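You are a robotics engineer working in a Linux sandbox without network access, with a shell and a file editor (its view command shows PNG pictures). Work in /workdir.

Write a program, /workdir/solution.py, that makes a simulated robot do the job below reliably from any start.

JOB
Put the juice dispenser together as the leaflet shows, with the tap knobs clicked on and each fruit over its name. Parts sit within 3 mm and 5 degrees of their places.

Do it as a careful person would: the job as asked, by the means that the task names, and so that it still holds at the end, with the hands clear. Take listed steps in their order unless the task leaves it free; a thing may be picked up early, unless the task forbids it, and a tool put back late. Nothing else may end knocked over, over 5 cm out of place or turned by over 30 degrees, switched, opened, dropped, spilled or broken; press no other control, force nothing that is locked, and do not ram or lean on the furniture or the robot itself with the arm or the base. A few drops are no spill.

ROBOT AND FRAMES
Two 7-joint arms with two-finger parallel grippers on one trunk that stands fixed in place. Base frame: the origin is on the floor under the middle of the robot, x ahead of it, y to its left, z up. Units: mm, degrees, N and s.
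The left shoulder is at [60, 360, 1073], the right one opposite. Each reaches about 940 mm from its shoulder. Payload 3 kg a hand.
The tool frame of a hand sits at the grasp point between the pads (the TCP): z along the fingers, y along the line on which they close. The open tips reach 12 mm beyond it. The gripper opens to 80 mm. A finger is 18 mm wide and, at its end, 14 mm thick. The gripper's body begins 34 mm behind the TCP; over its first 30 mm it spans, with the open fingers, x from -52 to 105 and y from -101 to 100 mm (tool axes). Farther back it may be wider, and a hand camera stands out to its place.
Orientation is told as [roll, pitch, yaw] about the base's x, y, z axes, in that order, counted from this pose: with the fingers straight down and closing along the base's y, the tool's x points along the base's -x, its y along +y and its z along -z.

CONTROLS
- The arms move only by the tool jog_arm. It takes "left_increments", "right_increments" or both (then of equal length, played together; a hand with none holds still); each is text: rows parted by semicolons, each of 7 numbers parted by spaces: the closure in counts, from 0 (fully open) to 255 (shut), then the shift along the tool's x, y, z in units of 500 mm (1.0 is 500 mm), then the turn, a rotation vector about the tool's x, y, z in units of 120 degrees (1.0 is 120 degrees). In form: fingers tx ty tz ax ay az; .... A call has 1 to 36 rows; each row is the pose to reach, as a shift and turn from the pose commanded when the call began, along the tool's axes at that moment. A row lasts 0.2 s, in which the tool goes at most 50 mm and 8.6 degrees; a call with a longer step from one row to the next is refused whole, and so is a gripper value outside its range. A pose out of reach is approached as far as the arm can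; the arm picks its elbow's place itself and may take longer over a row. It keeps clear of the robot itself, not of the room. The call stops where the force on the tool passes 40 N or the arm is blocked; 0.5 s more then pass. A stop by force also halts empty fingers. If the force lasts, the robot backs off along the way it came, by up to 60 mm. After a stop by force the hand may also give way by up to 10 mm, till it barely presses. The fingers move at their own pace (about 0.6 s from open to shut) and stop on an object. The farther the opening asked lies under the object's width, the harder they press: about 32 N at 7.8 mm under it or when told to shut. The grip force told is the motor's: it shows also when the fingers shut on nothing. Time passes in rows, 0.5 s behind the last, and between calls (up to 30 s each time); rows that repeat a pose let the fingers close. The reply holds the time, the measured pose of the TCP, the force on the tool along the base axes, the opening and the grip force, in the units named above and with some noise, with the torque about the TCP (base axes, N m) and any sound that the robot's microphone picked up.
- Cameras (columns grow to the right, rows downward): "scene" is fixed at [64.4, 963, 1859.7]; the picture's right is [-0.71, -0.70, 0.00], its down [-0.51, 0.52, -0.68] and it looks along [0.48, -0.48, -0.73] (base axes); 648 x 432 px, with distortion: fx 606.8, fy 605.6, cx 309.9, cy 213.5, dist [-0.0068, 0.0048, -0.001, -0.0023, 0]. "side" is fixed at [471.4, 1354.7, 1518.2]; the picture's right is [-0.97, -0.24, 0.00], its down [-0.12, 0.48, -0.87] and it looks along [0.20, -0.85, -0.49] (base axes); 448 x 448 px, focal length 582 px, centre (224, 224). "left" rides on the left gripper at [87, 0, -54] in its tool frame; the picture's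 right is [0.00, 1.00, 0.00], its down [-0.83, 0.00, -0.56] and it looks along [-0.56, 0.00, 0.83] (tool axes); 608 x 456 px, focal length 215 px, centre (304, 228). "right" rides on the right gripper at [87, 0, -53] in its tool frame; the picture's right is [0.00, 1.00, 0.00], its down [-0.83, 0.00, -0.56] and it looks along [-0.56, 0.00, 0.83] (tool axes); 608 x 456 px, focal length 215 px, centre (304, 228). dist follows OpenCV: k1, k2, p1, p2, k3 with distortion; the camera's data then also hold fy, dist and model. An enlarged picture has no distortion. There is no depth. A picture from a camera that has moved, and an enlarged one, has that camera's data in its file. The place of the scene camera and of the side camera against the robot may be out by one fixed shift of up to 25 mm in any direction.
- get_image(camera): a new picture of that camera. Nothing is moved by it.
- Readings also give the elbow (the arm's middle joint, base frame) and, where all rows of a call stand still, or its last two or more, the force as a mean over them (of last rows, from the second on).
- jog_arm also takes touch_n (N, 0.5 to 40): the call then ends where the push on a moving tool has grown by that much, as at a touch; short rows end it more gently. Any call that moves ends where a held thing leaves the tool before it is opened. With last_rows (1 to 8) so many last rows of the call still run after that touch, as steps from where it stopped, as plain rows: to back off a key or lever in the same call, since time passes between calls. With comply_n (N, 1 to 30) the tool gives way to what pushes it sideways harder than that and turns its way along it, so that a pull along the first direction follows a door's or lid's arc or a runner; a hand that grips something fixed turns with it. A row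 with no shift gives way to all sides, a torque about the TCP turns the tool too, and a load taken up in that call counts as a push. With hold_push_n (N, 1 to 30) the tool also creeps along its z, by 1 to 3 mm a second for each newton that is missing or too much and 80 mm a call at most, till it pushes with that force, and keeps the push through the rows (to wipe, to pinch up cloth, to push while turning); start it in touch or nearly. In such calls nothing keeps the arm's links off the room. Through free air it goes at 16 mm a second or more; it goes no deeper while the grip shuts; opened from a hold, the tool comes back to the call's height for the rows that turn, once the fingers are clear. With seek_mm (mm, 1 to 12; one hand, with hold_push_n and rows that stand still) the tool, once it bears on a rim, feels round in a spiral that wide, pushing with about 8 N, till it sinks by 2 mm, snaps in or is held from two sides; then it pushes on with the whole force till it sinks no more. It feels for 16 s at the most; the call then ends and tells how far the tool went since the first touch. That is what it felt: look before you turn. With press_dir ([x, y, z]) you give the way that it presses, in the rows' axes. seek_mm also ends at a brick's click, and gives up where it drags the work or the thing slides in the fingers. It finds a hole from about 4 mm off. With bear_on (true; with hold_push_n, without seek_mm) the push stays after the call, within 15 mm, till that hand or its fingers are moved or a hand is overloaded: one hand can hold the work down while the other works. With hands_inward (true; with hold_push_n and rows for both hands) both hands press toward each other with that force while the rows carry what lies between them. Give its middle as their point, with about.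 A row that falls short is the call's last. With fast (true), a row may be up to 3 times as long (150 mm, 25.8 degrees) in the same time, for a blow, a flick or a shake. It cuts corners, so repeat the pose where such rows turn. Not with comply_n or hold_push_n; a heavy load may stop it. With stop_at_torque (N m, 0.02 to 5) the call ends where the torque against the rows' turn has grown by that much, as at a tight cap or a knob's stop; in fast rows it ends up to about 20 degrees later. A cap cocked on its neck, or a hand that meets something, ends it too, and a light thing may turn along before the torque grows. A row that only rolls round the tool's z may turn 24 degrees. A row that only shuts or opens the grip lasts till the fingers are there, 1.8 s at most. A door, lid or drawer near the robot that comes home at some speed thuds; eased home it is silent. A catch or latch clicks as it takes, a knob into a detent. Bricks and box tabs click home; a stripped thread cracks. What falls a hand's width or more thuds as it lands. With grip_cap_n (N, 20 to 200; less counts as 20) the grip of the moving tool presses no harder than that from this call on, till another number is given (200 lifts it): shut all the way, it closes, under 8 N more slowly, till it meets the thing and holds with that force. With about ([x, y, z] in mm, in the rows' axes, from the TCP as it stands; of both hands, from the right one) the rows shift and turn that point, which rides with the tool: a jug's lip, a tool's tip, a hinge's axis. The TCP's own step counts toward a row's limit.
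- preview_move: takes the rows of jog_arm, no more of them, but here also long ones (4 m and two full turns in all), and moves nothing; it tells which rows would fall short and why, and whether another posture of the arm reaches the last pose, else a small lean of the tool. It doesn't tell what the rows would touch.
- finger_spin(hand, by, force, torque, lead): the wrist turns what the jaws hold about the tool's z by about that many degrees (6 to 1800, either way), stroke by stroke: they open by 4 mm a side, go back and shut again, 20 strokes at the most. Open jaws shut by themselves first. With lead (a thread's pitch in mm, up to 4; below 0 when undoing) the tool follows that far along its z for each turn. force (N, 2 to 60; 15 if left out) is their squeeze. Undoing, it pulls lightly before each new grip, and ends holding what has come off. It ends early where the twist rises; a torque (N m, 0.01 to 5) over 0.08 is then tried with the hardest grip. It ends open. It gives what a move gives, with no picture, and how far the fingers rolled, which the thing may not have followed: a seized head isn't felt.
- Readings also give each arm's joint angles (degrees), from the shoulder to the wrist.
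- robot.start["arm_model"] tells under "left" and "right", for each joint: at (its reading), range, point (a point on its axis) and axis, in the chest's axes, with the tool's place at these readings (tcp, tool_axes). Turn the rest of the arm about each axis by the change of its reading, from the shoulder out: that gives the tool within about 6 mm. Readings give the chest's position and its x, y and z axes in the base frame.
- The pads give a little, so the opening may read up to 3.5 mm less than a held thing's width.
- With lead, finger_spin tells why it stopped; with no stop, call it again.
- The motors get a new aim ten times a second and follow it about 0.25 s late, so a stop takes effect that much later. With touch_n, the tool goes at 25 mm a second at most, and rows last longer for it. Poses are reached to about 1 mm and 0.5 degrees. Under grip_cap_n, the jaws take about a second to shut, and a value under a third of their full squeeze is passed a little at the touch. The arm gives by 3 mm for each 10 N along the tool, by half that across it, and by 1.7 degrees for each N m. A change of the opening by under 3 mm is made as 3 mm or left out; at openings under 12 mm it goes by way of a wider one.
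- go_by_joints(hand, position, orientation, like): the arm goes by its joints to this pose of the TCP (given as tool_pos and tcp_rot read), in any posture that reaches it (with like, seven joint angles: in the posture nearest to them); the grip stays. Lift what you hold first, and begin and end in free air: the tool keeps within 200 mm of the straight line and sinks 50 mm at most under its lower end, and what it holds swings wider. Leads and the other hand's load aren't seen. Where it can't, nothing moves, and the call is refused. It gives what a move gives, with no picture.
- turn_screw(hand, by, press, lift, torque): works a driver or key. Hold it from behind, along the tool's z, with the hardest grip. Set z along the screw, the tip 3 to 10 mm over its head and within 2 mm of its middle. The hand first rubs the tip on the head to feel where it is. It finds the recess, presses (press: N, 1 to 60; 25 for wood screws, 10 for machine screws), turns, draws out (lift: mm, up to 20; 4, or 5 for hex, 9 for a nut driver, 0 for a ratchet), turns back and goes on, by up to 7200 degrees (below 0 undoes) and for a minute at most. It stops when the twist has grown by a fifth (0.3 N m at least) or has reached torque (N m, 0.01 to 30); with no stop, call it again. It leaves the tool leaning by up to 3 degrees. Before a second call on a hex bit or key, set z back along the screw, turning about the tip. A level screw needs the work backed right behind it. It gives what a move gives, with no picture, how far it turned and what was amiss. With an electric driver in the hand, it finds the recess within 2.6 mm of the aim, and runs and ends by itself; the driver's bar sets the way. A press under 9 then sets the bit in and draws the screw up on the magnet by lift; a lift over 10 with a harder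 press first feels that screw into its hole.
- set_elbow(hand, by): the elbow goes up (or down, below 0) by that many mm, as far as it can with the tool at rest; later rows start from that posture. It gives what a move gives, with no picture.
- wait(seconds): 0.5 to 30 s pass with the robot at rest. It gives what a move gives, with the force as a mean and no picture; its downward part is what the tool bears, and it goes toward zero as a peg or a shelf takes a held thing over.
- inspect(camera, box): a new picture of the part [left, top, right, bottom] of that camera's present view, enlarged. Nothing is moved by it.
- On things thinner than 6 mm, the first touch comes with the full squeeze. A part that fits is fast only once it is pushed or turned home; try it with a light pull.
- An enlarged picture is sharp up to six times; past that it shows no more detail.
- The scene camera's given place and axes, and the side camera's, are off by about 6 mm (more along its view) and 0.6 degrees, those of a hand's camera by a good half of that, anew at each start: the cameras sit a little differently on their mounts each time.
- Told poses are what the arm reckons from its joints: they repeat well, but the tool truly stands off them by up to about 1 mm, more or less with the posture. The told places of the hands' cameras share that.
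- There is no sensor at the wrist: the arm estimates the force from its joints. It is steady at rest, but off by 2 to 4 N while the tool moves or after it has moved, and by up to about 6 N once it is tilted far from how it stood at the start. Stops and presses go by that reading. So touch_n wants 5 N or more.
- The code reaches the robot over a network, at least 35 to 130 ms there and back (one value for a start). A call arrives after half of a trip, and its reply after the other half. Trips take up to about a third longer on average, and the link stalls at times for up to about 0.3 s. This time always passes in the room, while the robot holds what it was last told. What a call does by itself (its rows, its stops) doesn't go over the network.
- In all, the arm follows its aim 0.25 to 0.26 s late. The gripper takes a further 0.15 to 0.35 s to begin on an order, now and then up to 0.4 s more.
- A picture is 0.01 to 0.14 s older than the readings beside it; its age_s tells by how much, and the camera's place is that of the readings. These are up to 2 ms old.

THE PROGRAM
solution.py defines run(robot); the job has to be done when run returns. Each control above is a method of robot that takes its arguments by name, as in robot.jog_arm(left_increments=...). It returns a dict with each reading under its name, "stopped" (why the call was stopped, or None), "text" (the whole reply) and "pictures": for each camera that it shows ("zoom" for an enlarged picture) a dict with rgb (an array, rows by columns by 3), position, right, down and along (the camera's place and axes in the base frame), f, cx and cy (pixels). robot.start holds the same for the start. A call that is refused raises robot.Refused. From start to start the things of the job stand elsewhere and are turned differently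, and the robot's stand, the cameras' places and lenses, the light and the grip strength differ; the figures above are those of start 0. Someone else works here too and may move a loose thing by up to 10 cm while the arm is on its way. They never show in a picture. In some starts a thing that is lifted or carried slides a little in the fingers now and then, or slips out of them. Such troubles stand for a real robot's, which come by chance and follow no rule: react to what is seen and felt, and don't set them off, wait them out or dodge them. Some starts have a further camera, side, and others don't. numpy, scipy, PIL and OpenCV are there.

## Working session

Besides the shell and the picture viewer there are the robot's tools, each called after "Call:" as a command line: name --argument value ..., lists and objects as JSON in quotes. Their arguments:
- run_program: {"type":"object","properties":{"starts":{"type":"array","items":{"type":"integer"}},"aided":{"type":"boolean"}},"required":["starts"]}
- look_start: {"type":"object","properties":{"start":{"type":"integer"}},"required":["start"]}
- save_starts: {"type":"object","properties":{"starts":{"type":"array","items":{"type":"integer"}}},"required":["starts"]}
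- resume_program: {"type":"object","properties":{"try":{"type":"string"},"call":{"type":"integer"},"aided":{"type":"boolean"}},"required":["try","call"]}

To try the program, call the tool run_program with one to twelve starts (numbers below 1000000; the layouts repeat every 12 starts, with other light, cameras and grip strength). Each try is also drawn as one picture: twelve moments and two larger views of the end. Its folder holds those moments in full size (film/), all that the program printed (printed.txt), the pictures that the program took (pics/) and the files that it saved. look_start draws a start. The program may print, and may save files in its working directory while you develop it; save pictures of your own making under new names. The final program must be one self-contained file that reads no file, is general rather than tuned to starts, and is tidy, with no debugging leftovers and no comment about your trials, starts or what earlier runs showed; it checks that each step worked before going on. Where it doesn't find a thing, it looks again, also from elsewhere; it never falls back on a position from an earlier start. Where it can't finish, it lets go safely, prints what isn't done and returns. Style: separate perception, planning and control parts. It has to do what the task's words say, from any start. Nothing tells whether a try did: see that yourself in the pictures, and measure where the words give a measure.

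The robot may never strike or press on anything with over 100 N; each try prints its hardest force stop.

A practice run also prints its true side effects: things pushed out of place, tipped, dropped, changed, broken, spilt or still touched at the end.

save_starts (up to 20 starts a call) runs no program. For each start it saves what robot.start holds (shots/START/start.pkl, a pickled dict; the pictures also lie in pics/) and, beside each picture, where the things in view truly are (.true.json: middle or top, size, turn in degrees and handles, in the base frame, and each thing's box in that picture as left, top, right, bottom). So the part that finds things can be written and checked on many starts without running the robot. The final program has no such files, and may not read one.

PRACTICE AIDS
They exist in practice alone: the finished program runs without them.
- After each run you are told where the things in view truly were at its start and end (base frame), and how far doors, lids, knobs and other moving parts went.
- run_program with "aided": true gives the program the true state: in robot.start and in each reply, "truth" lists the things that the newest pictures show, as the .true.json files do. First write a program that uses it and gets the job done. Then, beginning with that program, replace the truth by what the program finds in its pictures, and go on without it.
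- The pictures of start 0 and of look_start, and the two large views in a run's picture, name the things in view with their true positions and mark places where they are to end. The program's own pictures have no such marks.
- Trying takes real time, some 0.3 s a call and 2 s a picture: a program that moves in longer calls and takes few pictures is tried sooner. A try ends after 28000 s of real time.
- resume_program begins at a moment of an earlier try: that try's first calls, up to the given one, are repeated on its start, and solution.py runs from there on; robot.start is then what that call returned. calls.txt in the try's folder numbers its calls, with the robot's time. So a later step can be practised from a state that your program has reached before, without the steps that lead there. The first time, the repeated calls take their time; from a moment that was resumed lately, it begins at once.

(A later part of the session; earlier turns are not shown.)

Call:
run_program --starts '[12,13,14,15,16,17,19,21]' --aided true

```text
start 12: the program ran to its end; ended at 2332 s after 1531 calls; force stops 12, the hardest at 64 N; side effects: twin topper mango on the floor; picture: runs/027_start12/film.png
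truly, at the start (base frame, mm): drip pan middle [611.0, 303.0, 751.0], turned -87.0 degrees; drip grid middle [597.0, 378.0, 754.0], turned -91.0 degrees; bowl seal middle [592.0, 452.0, 746.0], turned -98.0 degrees; paddle bearing middle [696.0, 595.0, 748.0], turned -63.0 degrees; dispenser bowl middle [826.0, 340.0, 802.0], turned -90.0 degrees; stirring paddle middle [705.0, 504.0, 790.0], turned -95.0 degrees; bowl lid middle [843.0, 516.0, 756.0], turned -74.0 degrees; tap piston middle [713.0, 405.0, 769.0], turned -90.0 degrees; mango topper middle [757.0, -205.0, 787.0], turned -90.0 degrees; drip pan middle [625.0, -101.0, 751.0], turned -108.0 degrees; drip grid middle [635.0, -200.0, 754.0], turned -76.0 degrees; bowl seal middle [645.0, -277.0, 746.0], turned -91.0 degrees; paddle bearing middle [640.0, -384.0, 748.0], turned -67.0 degrees; dispenser bowl middle [826.0, -140.0, 802.0], turned -90.0 degrees; stirring paddle middle [728.0, -308.0, 790.0], turned -94.0 degrees; bowl lid middle [852.0, -312.0, 756.0], turned -90.0 degrees
truly, at the end (base frame, mm): drip pan middle [659.0, 171.0, 757.0], turned -90.0 degrees; drip grid middle [659.0, 172.0, 764.0], turned -91.0 degrees; bowl seal middle [808.0, 274.0, 746.0], turned -108.0 degrees; paddle bearing middle [696.0, 594.0, 748.0], turned -56.0 degrees; dispenser bowl middle [690.0, 308.0, 788.0], turned 1.0 degrees; stirring paddle middle [705.0, 504.0, 790.0], turned -95.0 degrees; bowl lid middle [774.0, 171.0, 1004.0], turned -92.0 degrees; tap piston middle [712.0, 406.0, 769.0], turned -75.0 degrees; mango topper middle [277.0, 189.0, 18.0], turned 15.0 degrees; drip pan middle [659.0, 27.0, 757.0], turned -90.0 degrees; drip grid middle [659.0, 27.0, 764.0], turned -90.0 degrees;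 bowl seal middle [775.0, 172.0, 876.0], turned -79.0 degrees; paddle bearing middle [748.0, -84.0, 746.0], turned -28.0 degrees; dispenser bowl middle [750.0, 172.0, 932.0], turned -90.0 degrees; stirring paddle middle [728.0, -308.0, 790.0], turned -94.0 degrees; bowl lid middle [852.0, -312.0, 756.0], turned -90.0 degrees
 stop); the commanded pose is now the measured one
bearing: the left arm was stopped: stopped in row 16 (left hand): the force on the tool passed its limit at 56 N (the readings are from after the stop); the commanded pose is now the measured one
bearing: the left arm was stopped: stopped in row 15 (left hand): the force on the tool passed its limit at 40 N (the readings are from after the stop); the commanded pose is now the measured one
bearing: the left arm was stopped: stopped in row 16 (left hand): the force on the tool passed its limit at 44 N (the readings are from after the stop); the commanded pose is now the measured one
bearing: test drop
bearing: things have been moved
bearing: it lies otherwise than it seemed to
bearing: it sits too badly in the fingers
piston: the left arm was stopped: stopped in row 4 (left hand): the force on the tool passed its limit at 50 N (the readings are from after the stop); the commanded pose is now the measured one
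piston: the left arm was stopped: stopped in row 4 (left hand): the force on the tool passed its limit at 44 N (the readings are from after the stop); the commanded pose is now the measured one
piston: the left arm was stopped: stopped in row 4 (left hand): the force on the tool passed its limit at 51 N (the readings are from after the stop); the commanded pose is now the measured one
piston: the left arm was stopped: stopped in row 4 (left hand): the force on the tool passed its limit at 46 N (the readings are from after the stop); the commanded pose is now the measured one
piston: the left arm was stopped: stopped in row 4 (left hand): the force on the tool passed its limit at 40 N (the readings are from after the stop); the commanded pose is now the measured one
piston: the left arm was stopped: stopped in row 4 (left hand): the force on the tool passed its limit at 43 N (the readings are from after the stop); the commanded pose is now the measured one
piston: the left arm was stopped: stopped in row 4 (left hand): the force on the tool passed its limit at 40 N (the readings are from after the stop); the commanded pose is now the measured one
piston: the left arm does not reach there
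piston: the left arm does not reach there
piston: the left arm does not reach there
piston: the left arm does not reach there
piston: the left arm does not reach there
piston: the left arm does not reach there
piston: the left arm does not reach there
lid: test drop
lid: the left arm does not reach there
mango: test drop

start 13: the program ran to its end; ended at 3024 s after 1816 calls; force stops 0; side effects: none; picture: runs/027_start13/film.png
truly, at the start (base frame, mm): drip pan middle [635.0, 198.0, 751.0], turned -77.0 degrees; drip grid middle [619.0, 294.0, 754.0], turned -95.0 degrees; bowl seal middle [595.0, 380.0, 746.0], turned -91.0 degrees; paddle bearing middle [666.0, 347.0, 748.0], turned -111.0 degrees; dispenser bowl middle [826.0, 240.0, 802.0], turned -90.0 degrees; stirring paddle middle [729.0, 399.0, 790.0], turned -85.0 degrees; bowl lid middle [855.0, 407.0, 756.0], turned -89.0 degrees; tap piston middle [713.0, 305.0, 769.0], turned -90.0 degrees; mango topper middle [757.0, -305.0, 787.0], turned -90.0 degrees; drip pan middle [626.0, -194.0, 751.0], turned -113.0 degrees; drip grid middle [634.0, -292.0, 754.0], turned -78.0 degrees; bowl seal middle [652.0, -393.0, 746.0], turned -106.0 degrees; paddle bearing middle [594.0, -412.0, 748.0], turned -89.0 degrees; dispenser bowl middle [826.0, -240.0, 802.0], turned -90.0 degrees; stirring paddle middle [783.0, -391.0, 790.0], turned -70.0 degrees; bowl lid middle [927.0, -396.0, 756.0], turned -86.0 degrees
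truly, at the end (base frame, mm): drip pan middle [661.0, 71.0, 757.0], turned -90.0 degrees; drip grid middle [661.0, 72.0, 764.0], turned -90.0 degrees; bowl seal middle [775.0, 72.0, 876.0], turned -90.0 degrees; paddle bearing middle [775.0, 72.0, 928.0], turned -2.0 degrees; dispenser bowl middle [751.0, 71.0, 932.0], turned -90.0 degrees; stirring paddle middle [776.0, 72.0, 939.0], turned -4.0 degrees; bowl lid middle [857.0, 299.0, 756.0], turned 131.0 degrees; tap piston middle [680.0, 71.0, 908.0], turned 10.0 degrees; mango topper middle [774.0, 72.0, 1032.0], turned -17.0 degrees; drip pan middle [660.0, -72.0, 757.0], turned -90.0 degrees; drip grid middle [660.0, -71.0, 764.0], turned -90.0 degrees; bowl seal middle [775.0, -72.0, 876.0], turned -179.0 degrees; dispenser bowl middle [752.0, -72.0, 932.0], turned -89.0 degrees; stirring paddle middle [752.0, -82.0, 939.0], turned -26.0 degrees; bowl lid middle [774.0, 72.0, 1004.0], turned -56.0 degrees; tap piston middle [681.0, -72.0, 908.0], turned -95.0 degrees
drip pan: test drop
drip pan: test drop
drip grid: test drop
drip grid: test drop
seal: test drop
bearing: test drop
bearing: it sits too badly in the fingers
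bearing: it sits too badly in the fingers
bearing: it sits too badly in the fingers
paddle: test drop
paddle: the fingers met something on their way
paddle: the fingers met something on their way
paddle: the fingers met something on their way
paddle: test drop
piston: test drop
knob: test drop
knob: it is no longer where it was
knob: it is no longer where it was
knob: it is no longer where it was
knob: it is no longer where it was
knob: test drop
lid: test drop
mango: test drop

start 14: the program ran to its end; ended at 1710 s after 1098 calls; force stops 0; side effects: none; picture: runs/027_start14/film.png
truly, at the start (base frame, mm): drip pan middle [626.0, 209.0, 751.0], turned -59.0 degrees; drip grid middle [606.0, 297.0, 754.0], turned -89.0 degrees; bowl seal middle [592.0, 389.0, 746.0], turned -78.0 degrees; paddle bearing middle [658.0, 463.0, 748.0], turned -78.0 degrees; dispenser bowl middle [826.0, 240.0, 802.0], turned -90.0 degrees; stirring paddle middle [702.0, 396.0, 790.0], turned -93.0 degrees; bowl lid middle [848.0, 424.0, 756.0], turned -101.0 degrees; tap piston middle [713.0, 305.0, 769.0], turned -90.0 degrees; mango topper middle [757.0, -305.0, 787.0], turned -90.0 degrees; drip pan middle [630.0, -202.0, 751.0], turned -92.0 degrees; drip grid middle [629.0, -284.0, 754.0], turned -74.0 degrees; bowl seal middle [638.0, -380.0, 746.0], turned -99.0 degrees; paddle bearing middle [571.0, -360.0, 748.0], turned -121.0 degrees; dispenser bowl middle [826.0, -240.0, 802.0], turned -90.0 degrees; stirring paddle middle [733.0, -419.0, 790.0], turned -99.0 degrees; bowl lid middle [891.0, -397.0, 756.0], turned -103.0 degrees
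truly, at the end (base frame, mm): drip pan middle [660.0, 71.0, 757.0], turned -90.0 degrees; drip grid middle [660.0, 71.0, 764.0], turned -90.0 degrees; bowl seal middle [775.0, 71.0, 876.0], turned -136.0 degrees; paddle bearing middle [729.0, 243.0, 746.0], turned 83.0 degrees; dispenser bowl middle [603.0, 237.0, 788.0], turned -22.0 degrees; stirring paddle middle [775.0, 71.0, 939.0], turned -90.0 degrees; bowl lid middle [977.0, 282.0, 758.0], turned -38.0 degrees; tap piston middle [658.0, 173.0, 750.0], turned -28.0 degrees; mango topper middle [775.0, 71.0, 1032.0], turned 30.0 degrees; drip pan middle [660.0, -73.0, 757.0], turned -90.0 degrees; drip grid middle [661.0, -72.0, 764.0], turned -90.0 degrees; bowl seal middle [775.0, -72.0, 876.0], turned -99.0 degrees; paddle bearing middle [775.0, 72.0, 928.0], turned 0.0 degrees; dispenser bowl middle [751.0, 72.0, 932.0], turned -90.0 degrees; stirring paddle middle [733.0, -419.0, 790.0], turned -99.0 degrees; bowl lid middle [775.0, 71.0, 1004.0], turned -73.0 degrees
drip pan: test drop
drip pan: test drop
drip grid: it is no longer where it was
seal: test drop
bearing: test drop
bearing: test drop
bowl: test drop
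paddle: test drop
piston: test drop
knob: test drop
lid: test drop

start 15: the program ran to its end; ended at 1299 s after 742 calls; force stops 0; side effects: none; picture: runs/027_start15/film.png
truly, at the start (base frame, mm): drip pan middle [603.0, 318.0, 751.0], turned -83.0 degrees; drip grid middle [628.0, 399.0, 754.0], turned -88.0 degrees; bowl seal middle [600.0, 489.0, 746.0], turned -95.0 degrees; paddle bearing middle [612.0, 595.0, 748.0], turned -61.0 degrees; dispenser bowl middle [826.0, 340.0, 802.0], turned -90.0 degrees; stirring paddle middle [705.0, 519.0, 790.0], turned -84.0 degrees; bowl lid middle [842.0, 521.0, 756.0], turned -93.0 degrees; tap piston middle [713.0, 405.0, 769.0], turned -90.0 degrees; mango topper middle [757.0, -205.0, 787.0], turned -90.0 degrees; drip pan middle [623.0, -100.0, 751.0], turned -80.0 degrees; drip grid middle [613.0, -207.0, 754.0], turned -83.0 degrees; bowl seal middle [600.0, -290.0, 746.0], turned -81.0 degrees; paddle bearing middle [637.0, -372.0, 748.0], turned -126.0 degrees; dispenser bowl middle [826.0, -140.0, 802.0], turned -90.0 degrees; stirring paddle middle [704.0, -290.0, 790.0], turned -93.0 degrees; bowl lid middle [861.0, -317.0, 756.0], turned -105.0 degrees
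truly, at the end (base frame, mm): drip pan middle [661.0, 172.0, 757.0], turned -90.0 degrees; drip grid middle [661.0, 172.0, 764.0], turned -90.0 degrees; bowl seal middle [721.0, 320.0, 746.0], turned -41.0 degrees; paddle bearing middle [757.0, 354.0, 757.0], turned 152.0 degrees; dispenser bowl middle [743.0, 341.0, 818.0], turned -39.0 degrees; stirring paddle middle [775.0, 172.0, 939.0], turned -90.0 degrees; bowl lid middle [774.0, 172.0, 1004.0], turned -138.0 degrees; tap piston middle [713.0, 405.0, 769.0], turned -96.0 degrees; mango topper middle [775.0, 172.0, 1032.0], turned 15.0 degrees; drip pan middle [661.0, 27.0, 757.0], turned -90.0 degrees; drip grid middle [660.0, 28.0, 764.0], turned -90.0 degrees; bowl seal middle [776.0, 172.0, 876.0], turned -53.0 degrees; dispenser bowl middle [751.0, 172.0, 932.0], turned -90.0 degrees; stirring paddle middle [704.0, -290.0, 790.0], turned -93.0 degrees; bowl lid middle [861.0, -317.0, 756.0], turned -105.0 degrees; tap piston middle [680.0, 172.0, 909.0], turned -43.0 degrees
drip pan: test drop
drip grid: test drop
seal: it is no longer where it was
seal: test drop
seal: test drop
bearing: test drop
knob: test drop

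start 16: the program ran to its end; ended at 3430 s after 2198 calls; force stops 0; side effects: none; picture: runs/027_start16/film.png
truly, at the start (base frame, mm): drip pan middle [610.0, 217.0, 751.0], turned -109.0 degrees; drip grid middle [637.0, 303.0, 754.0], turned -96.0 degrees; bowl seal middle [615.0, 380.0, 746.0], turned -89.0 degrees; paddle bearing middle [744.0, 506.0, 748.0], turned -95.0 degrees; dispenser bowl middle [826.0, 240.0, 802.0], turned -90.0 degrees; stirring paddle middle [705.0, 438.0, 790.0], turned -85.0 degrees; bowl lid middle [854.0, 397.0, 756.0], turned -92.0 degrees; tap piston middle [713.0, 305.0, 769.0], turned -90.0 degrees; mango topper middle [757.0, -305.0, 787.0], turned -90.0 degrees; drip pan middle [611.0, -213.0, 751.0], turned -82.0 degrees; drip grid middle [626.0, -310.0, 754.0], turned -92.0 degrees; bowl seal middle [611.0, -397.0, 746.0], turned -84.0 degrees; paddle bearing middle [598.0, -473.0, 748.0], turned -119.0 degrees; dispenser bowl middle [826.0, -240.0, 802.0], turned -90.0 degrees; stirring paddle middle [709.0, -398.0, 790.0], turned -86.0 degrees; bowl lid middle [850.0, -422.0, 756.0], turned -76.0 degrees
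truly, at the end (base frame, mm): drip pan middle [659.0, 71.0, 757.0], turned -90.0 degrees; drip grid middle [659.0, 72.0, 764.0], turned -90.0 degrees; bowl seal middle [775.0, 72.0, 876.0], turned -89.0 degrees; paddle bearing middle [775.0, -72.0, 928.0], turned 15.0 degrees; dispenser bowl middle [946.0, 622.0, 802.0], turned -98.0 degrees; stirring paddle middle [775.0, 72.0, 939.0], turned -57.0 degrees; bowl lid middle [829.0, 399.0, 756.0], turned -97.0 degrees; tap piston middle [687.0, -102.0, 919.0], turned -74.0 degrees; mango topper middle [757.0, -305.0, 787.0], turned -90.0 degrees; drip pan middle [659.0, -73.0, 757.0], turned -90.0 degrees; drip grid middle [659.0, -74.0, 764.0], turned -90.0 degrees; bowl seal middle [775.0, -72.0, 876.0], turned 172.0 degrees; paddle bearing middle [775.0, 72.0, 928.0], turned 16.0 degrees; dispenser bowl middle [757.0, -86.0, 940.0], turned -76.0 degrees; stirring paddle middle [806.0, -75.0, 944.0], turned 55.0 degrees; bowl lid middle [786.0, -88.0, 1010.0], turned -23.0 degrees
drip pan: test drop
seal: test drop
bearing: test drop
bearing: test drop
bearing: it sits too badly in the fingers
bowl: test drop
paddle: test drop
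paddle: the fingers did not close on it
paddle: the fingers did not close on it
paddle: test drop
paddle: the fingers met something on their way
piston: test drop
lid: test drop
lime: test drop
lime: it lies otherwise than it seemed to
lime: it lies otherwise than it seemed to
lime: it lies otherwise than it seemed to
lime: it lies otherwise than it seemed to
lime: it does not go in
lime: the right arm does not reach there
lime: the right arm does not reach there
lime: it does not go in
lime: it does not go in
lime: it does not go in
lime: it does not go in
lime: it does not go in

start 17: the program ran to its end; ended at 2111 s after 1289 calls; force stops 0; side effects: none; picture: runs/027_start17/film.png
truly, at the start (base frame, mm): drip pan middle [633.0, 312.0, 751.0], turned -90.0 degrees; drip grid middle [611.0, 388.0, 754.0], turned -86.0 degrees; bowl seal middle [603.0, 481.0, 746.0], turned -67.0 degrees; paddle bearing middle [598.0, 568.0, 748.0], turned -98.0 degrees; dispenser bowl middle [826.0, 340.0, 802.0], turned -90.0 degrees; stirring paddle middle [711.0, 511.0, 790.0], turned -80.0 degrees; bowl lid middle [841.0, 517.0, 756.0], turned -91.0 degrees; tap piston middle [713.0, 405.0, 769.0], turned -90.0 degrees; mango topper middle [757.0, -205.0, 787.0], turned -90.0 degrees; drip pan middle [601.0, -96.0, 751.0], turned -83.0 degrees; drip grid middle [622.0, -187.0, 754.0], turned -111.0 degrees; bowl seal middle [589.0, -267.0, 746.0], turned -87.0 degrees; paddle bearing middle [610.0, -324.0, 748.0], turned -77.0 degrees; dispenser bowl middle [826.0, -140.0, 802.0], turned -90.0 degrees; stirring paddle middle [716.0, -315.0, 790.0], turned -68.0 degrees; bowl lid middle [894.0, -328.0, 756.0], turned -76.0 degrees
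truly, at the end (base frame, mm): drip pan middle [660.0, 171.0, 757.0], turned -90.0 degrees; drip grid middle [660.0, 170.0, 764.0], turned -91.0 degrees; bowl seal middle [775.0, 171.0, 876.0], turned -68.0 degrees; paddle bearing middle [775.0, 27.0, 928.0], turned -59.0 degrees; dispenser bowl middle [751.0, 172.0, 932.0], turned -89.0 degrees; stirring paddle middle [775.0, 171.0, 939.0], turned -90.0 degrees; bowl lid middle [775.0, 171.0, 1004.0], turned -150.0 degrees; tap piston middle [692.0, 207.0, 773.0], turned -79.0 degrees; mango topper middle [775.0, 171.0, 1032.0], turned -75.0 degrees; drip pan middle [660.0, 27.0, 757.0], turned -90.0 degrees; drip grid middle [661.0, 27.0, 764.0], turned -90.0 degrees; bowl seal middle [775.0, 27.0, 876.0], turned -11.0 degrees; paddle bearing middle [775.0, 171.0, 928.0], turned 13.0 degrees; dispenser bowl middle [750.0, 27.0, 932.0], turned -90.0 degrees; stirring paddle middle [775.0, 28.0, 939.0], turned -90.0 degrees; bowl lid middle [773.0, 28.0, 1004.0], turned -33.0 degrees
drip pan: test drop
bearing: test drop
bowl: test drop
paddle: test drop
paddle: the left arm does not reach there
paddle: the fingers met something on their way
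paddle: the fingers met something on their way
paddle: test drop
piston: test drop
knob: test drop
lid: test drop
lid: test drop
lime: test drop

start 19: the program ran to its end; ended at 2057 s after 1302 calls; force stops 0; side effects: none; picture: runs/027_start19/film.png
truly, at the start (base frame, mm): drip pan middle [619.0, 396.0, 751.0], turned -88.0 degrees; drip grid middle [634.0, 470.0, 754.0], turned -89.0 degrees; bowl seal middle [617.0, 546.0, 746.0], turned -107.0 degrees; paddle bearing middle [741.0, 707.0, 748.0], turned -123.0 degrees; dispenser bowl middle [826.0, 440.0, 802.0], turned -90.0 degrees; stirring paddle middle [712.0, 614.0, 790.0], turned -104.0 degrees; bowl lid middle [901.0, 613.0, 756.0], turned -94.0 degrees; tap piston middle [713.0, 505.0, 769.0], turned -90.0 degrees; mango topper middle [757.0, -105.0, 787.0], turned -90.0 degrees; drip pan middle [633.0, -9.0, 751.0], turned -90.0 degrees; drip grid middle [625.0, -81.0, 754.0], turned -88.0 degrees; bowl seal middle [611.0, -184.0, 746.0], turned -88.0 degrees; paddle bearing middle [598.0, -253.0, 748.0], turned -58.0 degrees; dispenser bowl middle [826.0, -40.0, 802.0], turned -90.0 degrees; stirring paddle middle [709.0, -203.0, 790.0], turned -72.0 degrees; bowl lid middle [877.0, -210.0, 756.0], turned -58.0 degrees
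truly, at the end (base frame, mm): drip pan middle [659.0, 271.0, 757.0], turned -90.0 degrees; drip grid middle [660.0, 272.0, 764.0], turned -90.0 degrees; bowl seal middle [775.0, 271.0, 876.0], turned -113.0 degrees; paddle bearing middle [775.0, 128.0, 928.0], turned -120.0 degrees; dispenser bowl middle [751.0, 271.0, 932.0], turned -90.0 degrees; stirring paddle middle [775.0, 272.0, 939.0], turned -90.0 degrees; bowl lid middle [775.0, 271.0, 1004.0], turned -108.0 degrees; tap piston middle [870.0, 342.0, 750.0], turned 53.0 degrees; mango topper middle [775.0, 272.0, 1032.0], turned -60.0 degrees; drip pan middle [659.0, 127.0, 757.0], turned -90.0 degrees; drip grid middle [660.0, 128.0, 764.0], turned -90.0 degrees; bowl seal middle [775.0, 128.0, 876.0], turned -59.0 degrees; paddle bearing middle [775.0, 272.0, 928.0], turned -12.0 degrees; dispenser bowl middle [759.0, 145.0, 932.0], turned -137.0 degrees; stirring paddle middle [775.0, 128.0, 939.0], turned 0.0 degrees; bowl lid middle [775.0, 127.0, 1004.0], turned -28.0 degrees
drip grid: test drop
seal: test drop
bearing: test drop
bearing: test drop
bearing: it sits too badly in the fingers
bearing: it sits too badly in the fingers
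bowl: test drop
piston: test drop
piston: it does not show in its place
lid: test drop
lid: test drop
lime: test drop

start 21: the program ran to its end; ended at 2732 s after 1626 calls; force stops 0; side effects: none; picture: runs/027_start21/film.png
truly, at the start (base frame, mm): drip pan middle [634.0, 304.0, 751.0], turned -92.0 degrees; drip grid middle [599.0, 394.0, 754.0], turned -77.0 degrees; bowl seal middle [602.0, 496.0, 746.0], turned -84.0 degrees; paddle bearing middle [708.0, 591.0, 748.0], turned -105.0 degrees; dispenser bowl middle [826.0, 340.0, 802.0], turned -90.0 degrees; stirring paddle middle [700.0, 491.0, 790.0], turned -95.0 degrees; bowl lid middle [862.0, 544.0, 756.0], turned -97.0 degrees; tap piston middle [713.0, 405.0, 769.0], turned -90.0 degrees; mango topper middle [757.0, -205.0, 787.0], turned -90.0 degrees; drip pan middle [616.0, -127.0, 751.0], turned -84.0 degrees; drip grid middle [626.0, -212.0, 754.0], turned -83.0 degrees; bowl seal middle [606.0, -286.0, 746.0], turned -85.0 degrees; paddle bearing middle [734.0, -395.0, 748.0], turned -91.0 degrees; dispenser bowl middle [826.0, -140.0, 802.0], turned -90.0 degrees; stirring paddle middle [754.0, -295.0, 790.0], turned -83.0 degrees; bowl lid middle [888.0, -318.0, 756.0], turned -88.0 degrees
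truly, at the end (base frame, mm): drip pan middle [659.0, 171.0, 757.0], turned -90.0 degrees; drip grid middle [659.0, 171.0, 764.0], turned 89.0 degrees; bowl seal middle [775.0, 172.0, 876.0], turned -98.0 degrees; paddle bearing middle [775.0, 171.0, 928.0], turned -87.0 degrees; dispenser bowl middle [751.0, 172.0, 932.0], turned -89.0 degrees; stirring paddle middle [775.0, 171.0, 939.0], turned -90.0 degrees; bowl lid middle [774.0, 172.0, 1004.0], turned -128.0 degrees; tap piston middle [680.0, 171.0, 909.0], turned 101.0 degrees; mango topper middle [774.0, 171.0, 1032.0], turned 6.0 degrees; drip pan middle [660.0, 28.0, 757.0], turned -90.0 degrees; drip grid middle [660.0, 27.0, 764.0], turned -90.0 degrees; bowl seal middle [775.0, 28.0, 876.0], turned -6.0 degrees; paddle bearing middle [775.0, 28.0, 928.0], turned -72.0 degrees; dispenser bowl middle [751.0, 28.0, 932.0], turned -89.0 degrees; stirring paddle middle [776.0, 28.0, 939.0], turned 0.0 degrees; bowl lid middle [776.0, 28.0, 1004.0], turned -34.0 degrees
drip pan: test drop
drip grid: test drop
drip grid: it sits too badly in the fingers
seal: test drop
bearing: it is no longer where it was
bearing: it slipped out of the fingers
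bowl: test drop
paddle: test drop
piston: test drop
piston: the left arm does not reach there
piston: test drop
knob: test drop
lid: test drop
mango: test drop
lime: test drop
lime: it does not go in
```

```bash
cd /workdir; ls; ls dev dev/src; wc -l dev/src/*; cat build.py; cat dev/drop.py; cat sl.sh lg.sh; cat dev/ds.py
```

```text
build.py
dev
lg.sh
mont.py
pics
runs
shots
showtrue.py
sl.sh
solution.py
start0
dev:
ba.py
ba1.py
ba2.py
ba3.py
c1.py
c2.py
c3.py
c4.py
c5.py
c6.py
cal.pkl
dr.py
dr2.py
drop.py
ds.py
dv.py
e1.py
e2.py
e3.py
e4.py
e5.py
e6.py
e7.py
e8.py
e9.py
ed.py
f1.py
f2.py
f3.py
ih.py
ix.py
layouts.pkl
ld.py
mountsC.pkl
mountsR.pkl
p1.py
p2.py
p3.py
rect.py
res.py
rv.py
src
src_022
src_024
t1.py
t2.py
t3.py
t4.py
t5.py
t6.py
t7.py
tr.py
xlib.py

dev/src:
10_geometry.py
20_models.py
30_edges.py
40_finding.py
50_planning.py
60_control.py
70_job.py
90_dev.py
   291 dev/src/10_geometry.py
   241 dev/src/20_models.py
   198 dev/src/30_edges.py
   466 dev/src/40_finding.py
   416 dev/src/50_planning.py
   179 dev/src/60_control.py
   445 dev/src/70_job.py
    66 dev/src/90_dev.py
  2302 total
import glob,sys
final=len(sys.argv)>1 and sys.argv[1]=='final'
parts=[open(f).read().strip('\n') for f in sorted(glob.glob('/workdir/dev/src/*.py')) if not(final and '90_' in f)]
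s='\n\n\n'.join(parts)+'\n'
if final: s=''.join(l for l in s.splitlines(True) if '# DEV' not in l)
for f in sys.argv[1:]:
    if f.endswith('.py'): s+='\n\n'+open(f).read()
open('/workdir/solution.py','w').write(s);compile(s,'solution.py','exec');print(s.count('\n'),'lines')
DROPS = {PAN: .6, GRID: .6, SEAL: .6, BEARING: .6, BOWL: .3, PADDLE: .6, PISTON: .7, KNOB: .7, LID: .5, MANGO: .8, LIME: .8}
def run(robot):
    robot = Recorder(robot); job = Job(robot); robot.job = job
    rng = np.random.default_rng(int(abs(sum(robot.start["left_joint angles"]) + sum(robot.start["right_tool_pos"])) * 10))
    state = dict(armed=False)
    travel = job.travel
    def dropping(arm, stance):
        if not (arm.load and state["armed"]):
            return travel(arm, stance)
        state["armed"] = False
        path = [arm.stance]
        route = Relief(job.scene).route(arm.stance, stance, arm.side, arm.load)
        path[0][3] = route[0][3] + wrap(path[0][3] - route[0][3])
        for s in route:
            c = np.abs(s - path[-1]); n = int(max(np.linalg.norm(c[:3]) / 26, (np.hypot(*c[3:5]) + c[5]) / 7.8)) + 1
            path.extend(np.linspace(path[-1], s, n + 1)[1:])
        path += path[-1:] * 3
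        k = int(rng.integers(1, len(path) - 5))
        if k > 1: arm.follow(path[1:k], 27)
        kind = arm.load.kind
        log("DROP", kind.name, np.round(to_local(job.scene.base, tool_pose(path[k + 1])[:3, 3])), k, len(path))
        arm.opening = min(arm.load.hold.width + 16, 80); arm.load = None
        with contextlib.suppress(Trouble):
            arm.jog([tool_pose(s) for s in path[k:k + 4]])
        robot.wait(seconds=2)
        raise Trouble("test drop")
    job.travel = dropping
    side = job.get_bearings()
    job.survey()
    spots = job.spots
    job.spots = lambda near: spots(near)[:4]
    failed = set()
    needs = {GRID: PAN, BOWL: SEAL, PADDLE: BEARING, PISTON: BOWL, KNOB: PISTON, LID: BOWL, MANGO: LID, LIME: LID}
    for kind, st in [(k, s) for k in LEAFLET for s in (1, -1)] + [(MANGO, side), (LIME, -side)]:
        if (needs.get(kind), st) in failed or not job.scene.loose(kind):
            failed.add((kind, st)); continue
        state["armed"] = dropped = rng.random() < DROPS[kind]
        try:
            job.do_step(kind, st); result = "ok"
        except Stuck as e:
            result = f"FAILED {e}"; failed.add((kind, st))
            with contextlib.suppress(Trouble): job.free_hand(job.active)
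            job.scene.astray = None
            for t in job.scene.things:
                if t.fallen: t.fixed = True
            for k in job.scene.missing(): k.count = len(job.scene.of(k))
        log("RESULT", kind.name, st, dropped, result)
    job.finish()
#!/bin/bash
# sl.sh RUN KIND [maxlines] [grep -v]: log of the steps of one kind, pushes folded into one line
awk -v k="$2" '/=====/{f=index($0,k)>0} f' runs/$1/log.txt | grep -v -E "${4:-likeness|base drift|survey|parked|  # |    hand|  drift}" | tr -s ' ' | sed -e 's/-0\. /0 /g; s/-0\.\]/0]/g; s/\. / /g; s/\.\]/]/g; s/\[ /[/g; s/ \]/]/g; s/stopped in row .* changed by as much.*/touch/; s/stopped in row .*left the tool.*/LEFT TOOL/' | awk '/ push /{gsub(/[][]/,"");p=p" "$5":"$6","$7","$8;w=$9;next}{if(p)print "   push"p" w"w;p="";print substr($0,1,150)}' | head -${3:-40}
#!/bin/bash
# lg.sh RUN FROM TO [extra grep -v]
awk -v a=${2:-0} -v b=${3:-99999} '$1>=a&&$1<=b' runs/$1/log.txt | grep -v -E "${4:-likeness|  # |base drift}" | awk '/ push /{p=$0;next}{if(p)print p;p="";print}' | tr -s ' ' | sed -e 's/-0\. /0 /g; s/-0\.\]/0]/g; s/\. / /g; s/\.\]/]/g; s/\[ /[/g; s/ \]/]/g; s/stopped in row .* changed by as much.*/touch/' | cut -c1-190
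import re,glob,sys
sq=lambda s:re.sub(r'\s+',' ',s).replace('. ',' ').replace('.]',']').replace('[ ','[').replace(' ]',']').strip()
for f in sorted(sum((glob.glob(f'/workdir/runs/{r}*/log.txt') for r in sys.argv[1:] if r!='all'),[])):
    print(f.split('/')[-2]);ev=[];ok=[]
    for l in open(f):
        if m:=re.search(r'  # (\d+)',l): i=int(m[1])
        elif m:=re.search(r'DROP .*(\[.*\])',l): ev=[sq(m[1])+f' #{i+1}']
        elif m:=re.search(r'found (.*?) ([\d.]+) \[.*?\] (\d+) ?(\| truth (\[.*?\]) tilt (\d+))?',l): ev.append(f'F:{m[1].split()[-1]} {m[2]} t{m[3]}'+(f'/{m[6]}' if m[4] else ''))
        elif m:=re.search(r'TROUBLE (.*)',l):
            if m[1]!='test drop': ev.append('!'+' '.join(m[1].split()[1:4]))
        elif 'grip' in l and 'regrip' not in l: ev.append('g')
        elif m:=re.search(r'RESULT (.*) (-?1) (True|False) (.*)',l):
            if m[4]=='ok' and not any(e[0]=='!' for e in ev) and 'all' not in sys.argv:
                if m[3]=='True': ok.append(m[1]+' '+','.join(e.split()[-1] for e in ev if e[0]=='F'))
            else: print('  ',l.split()[0],m[1],m[2],m[4][:18],'|',' '.join(ev[:9]),'...'*(len(ev)>9))
            ev=[]
    print('   clean:',ok)
```

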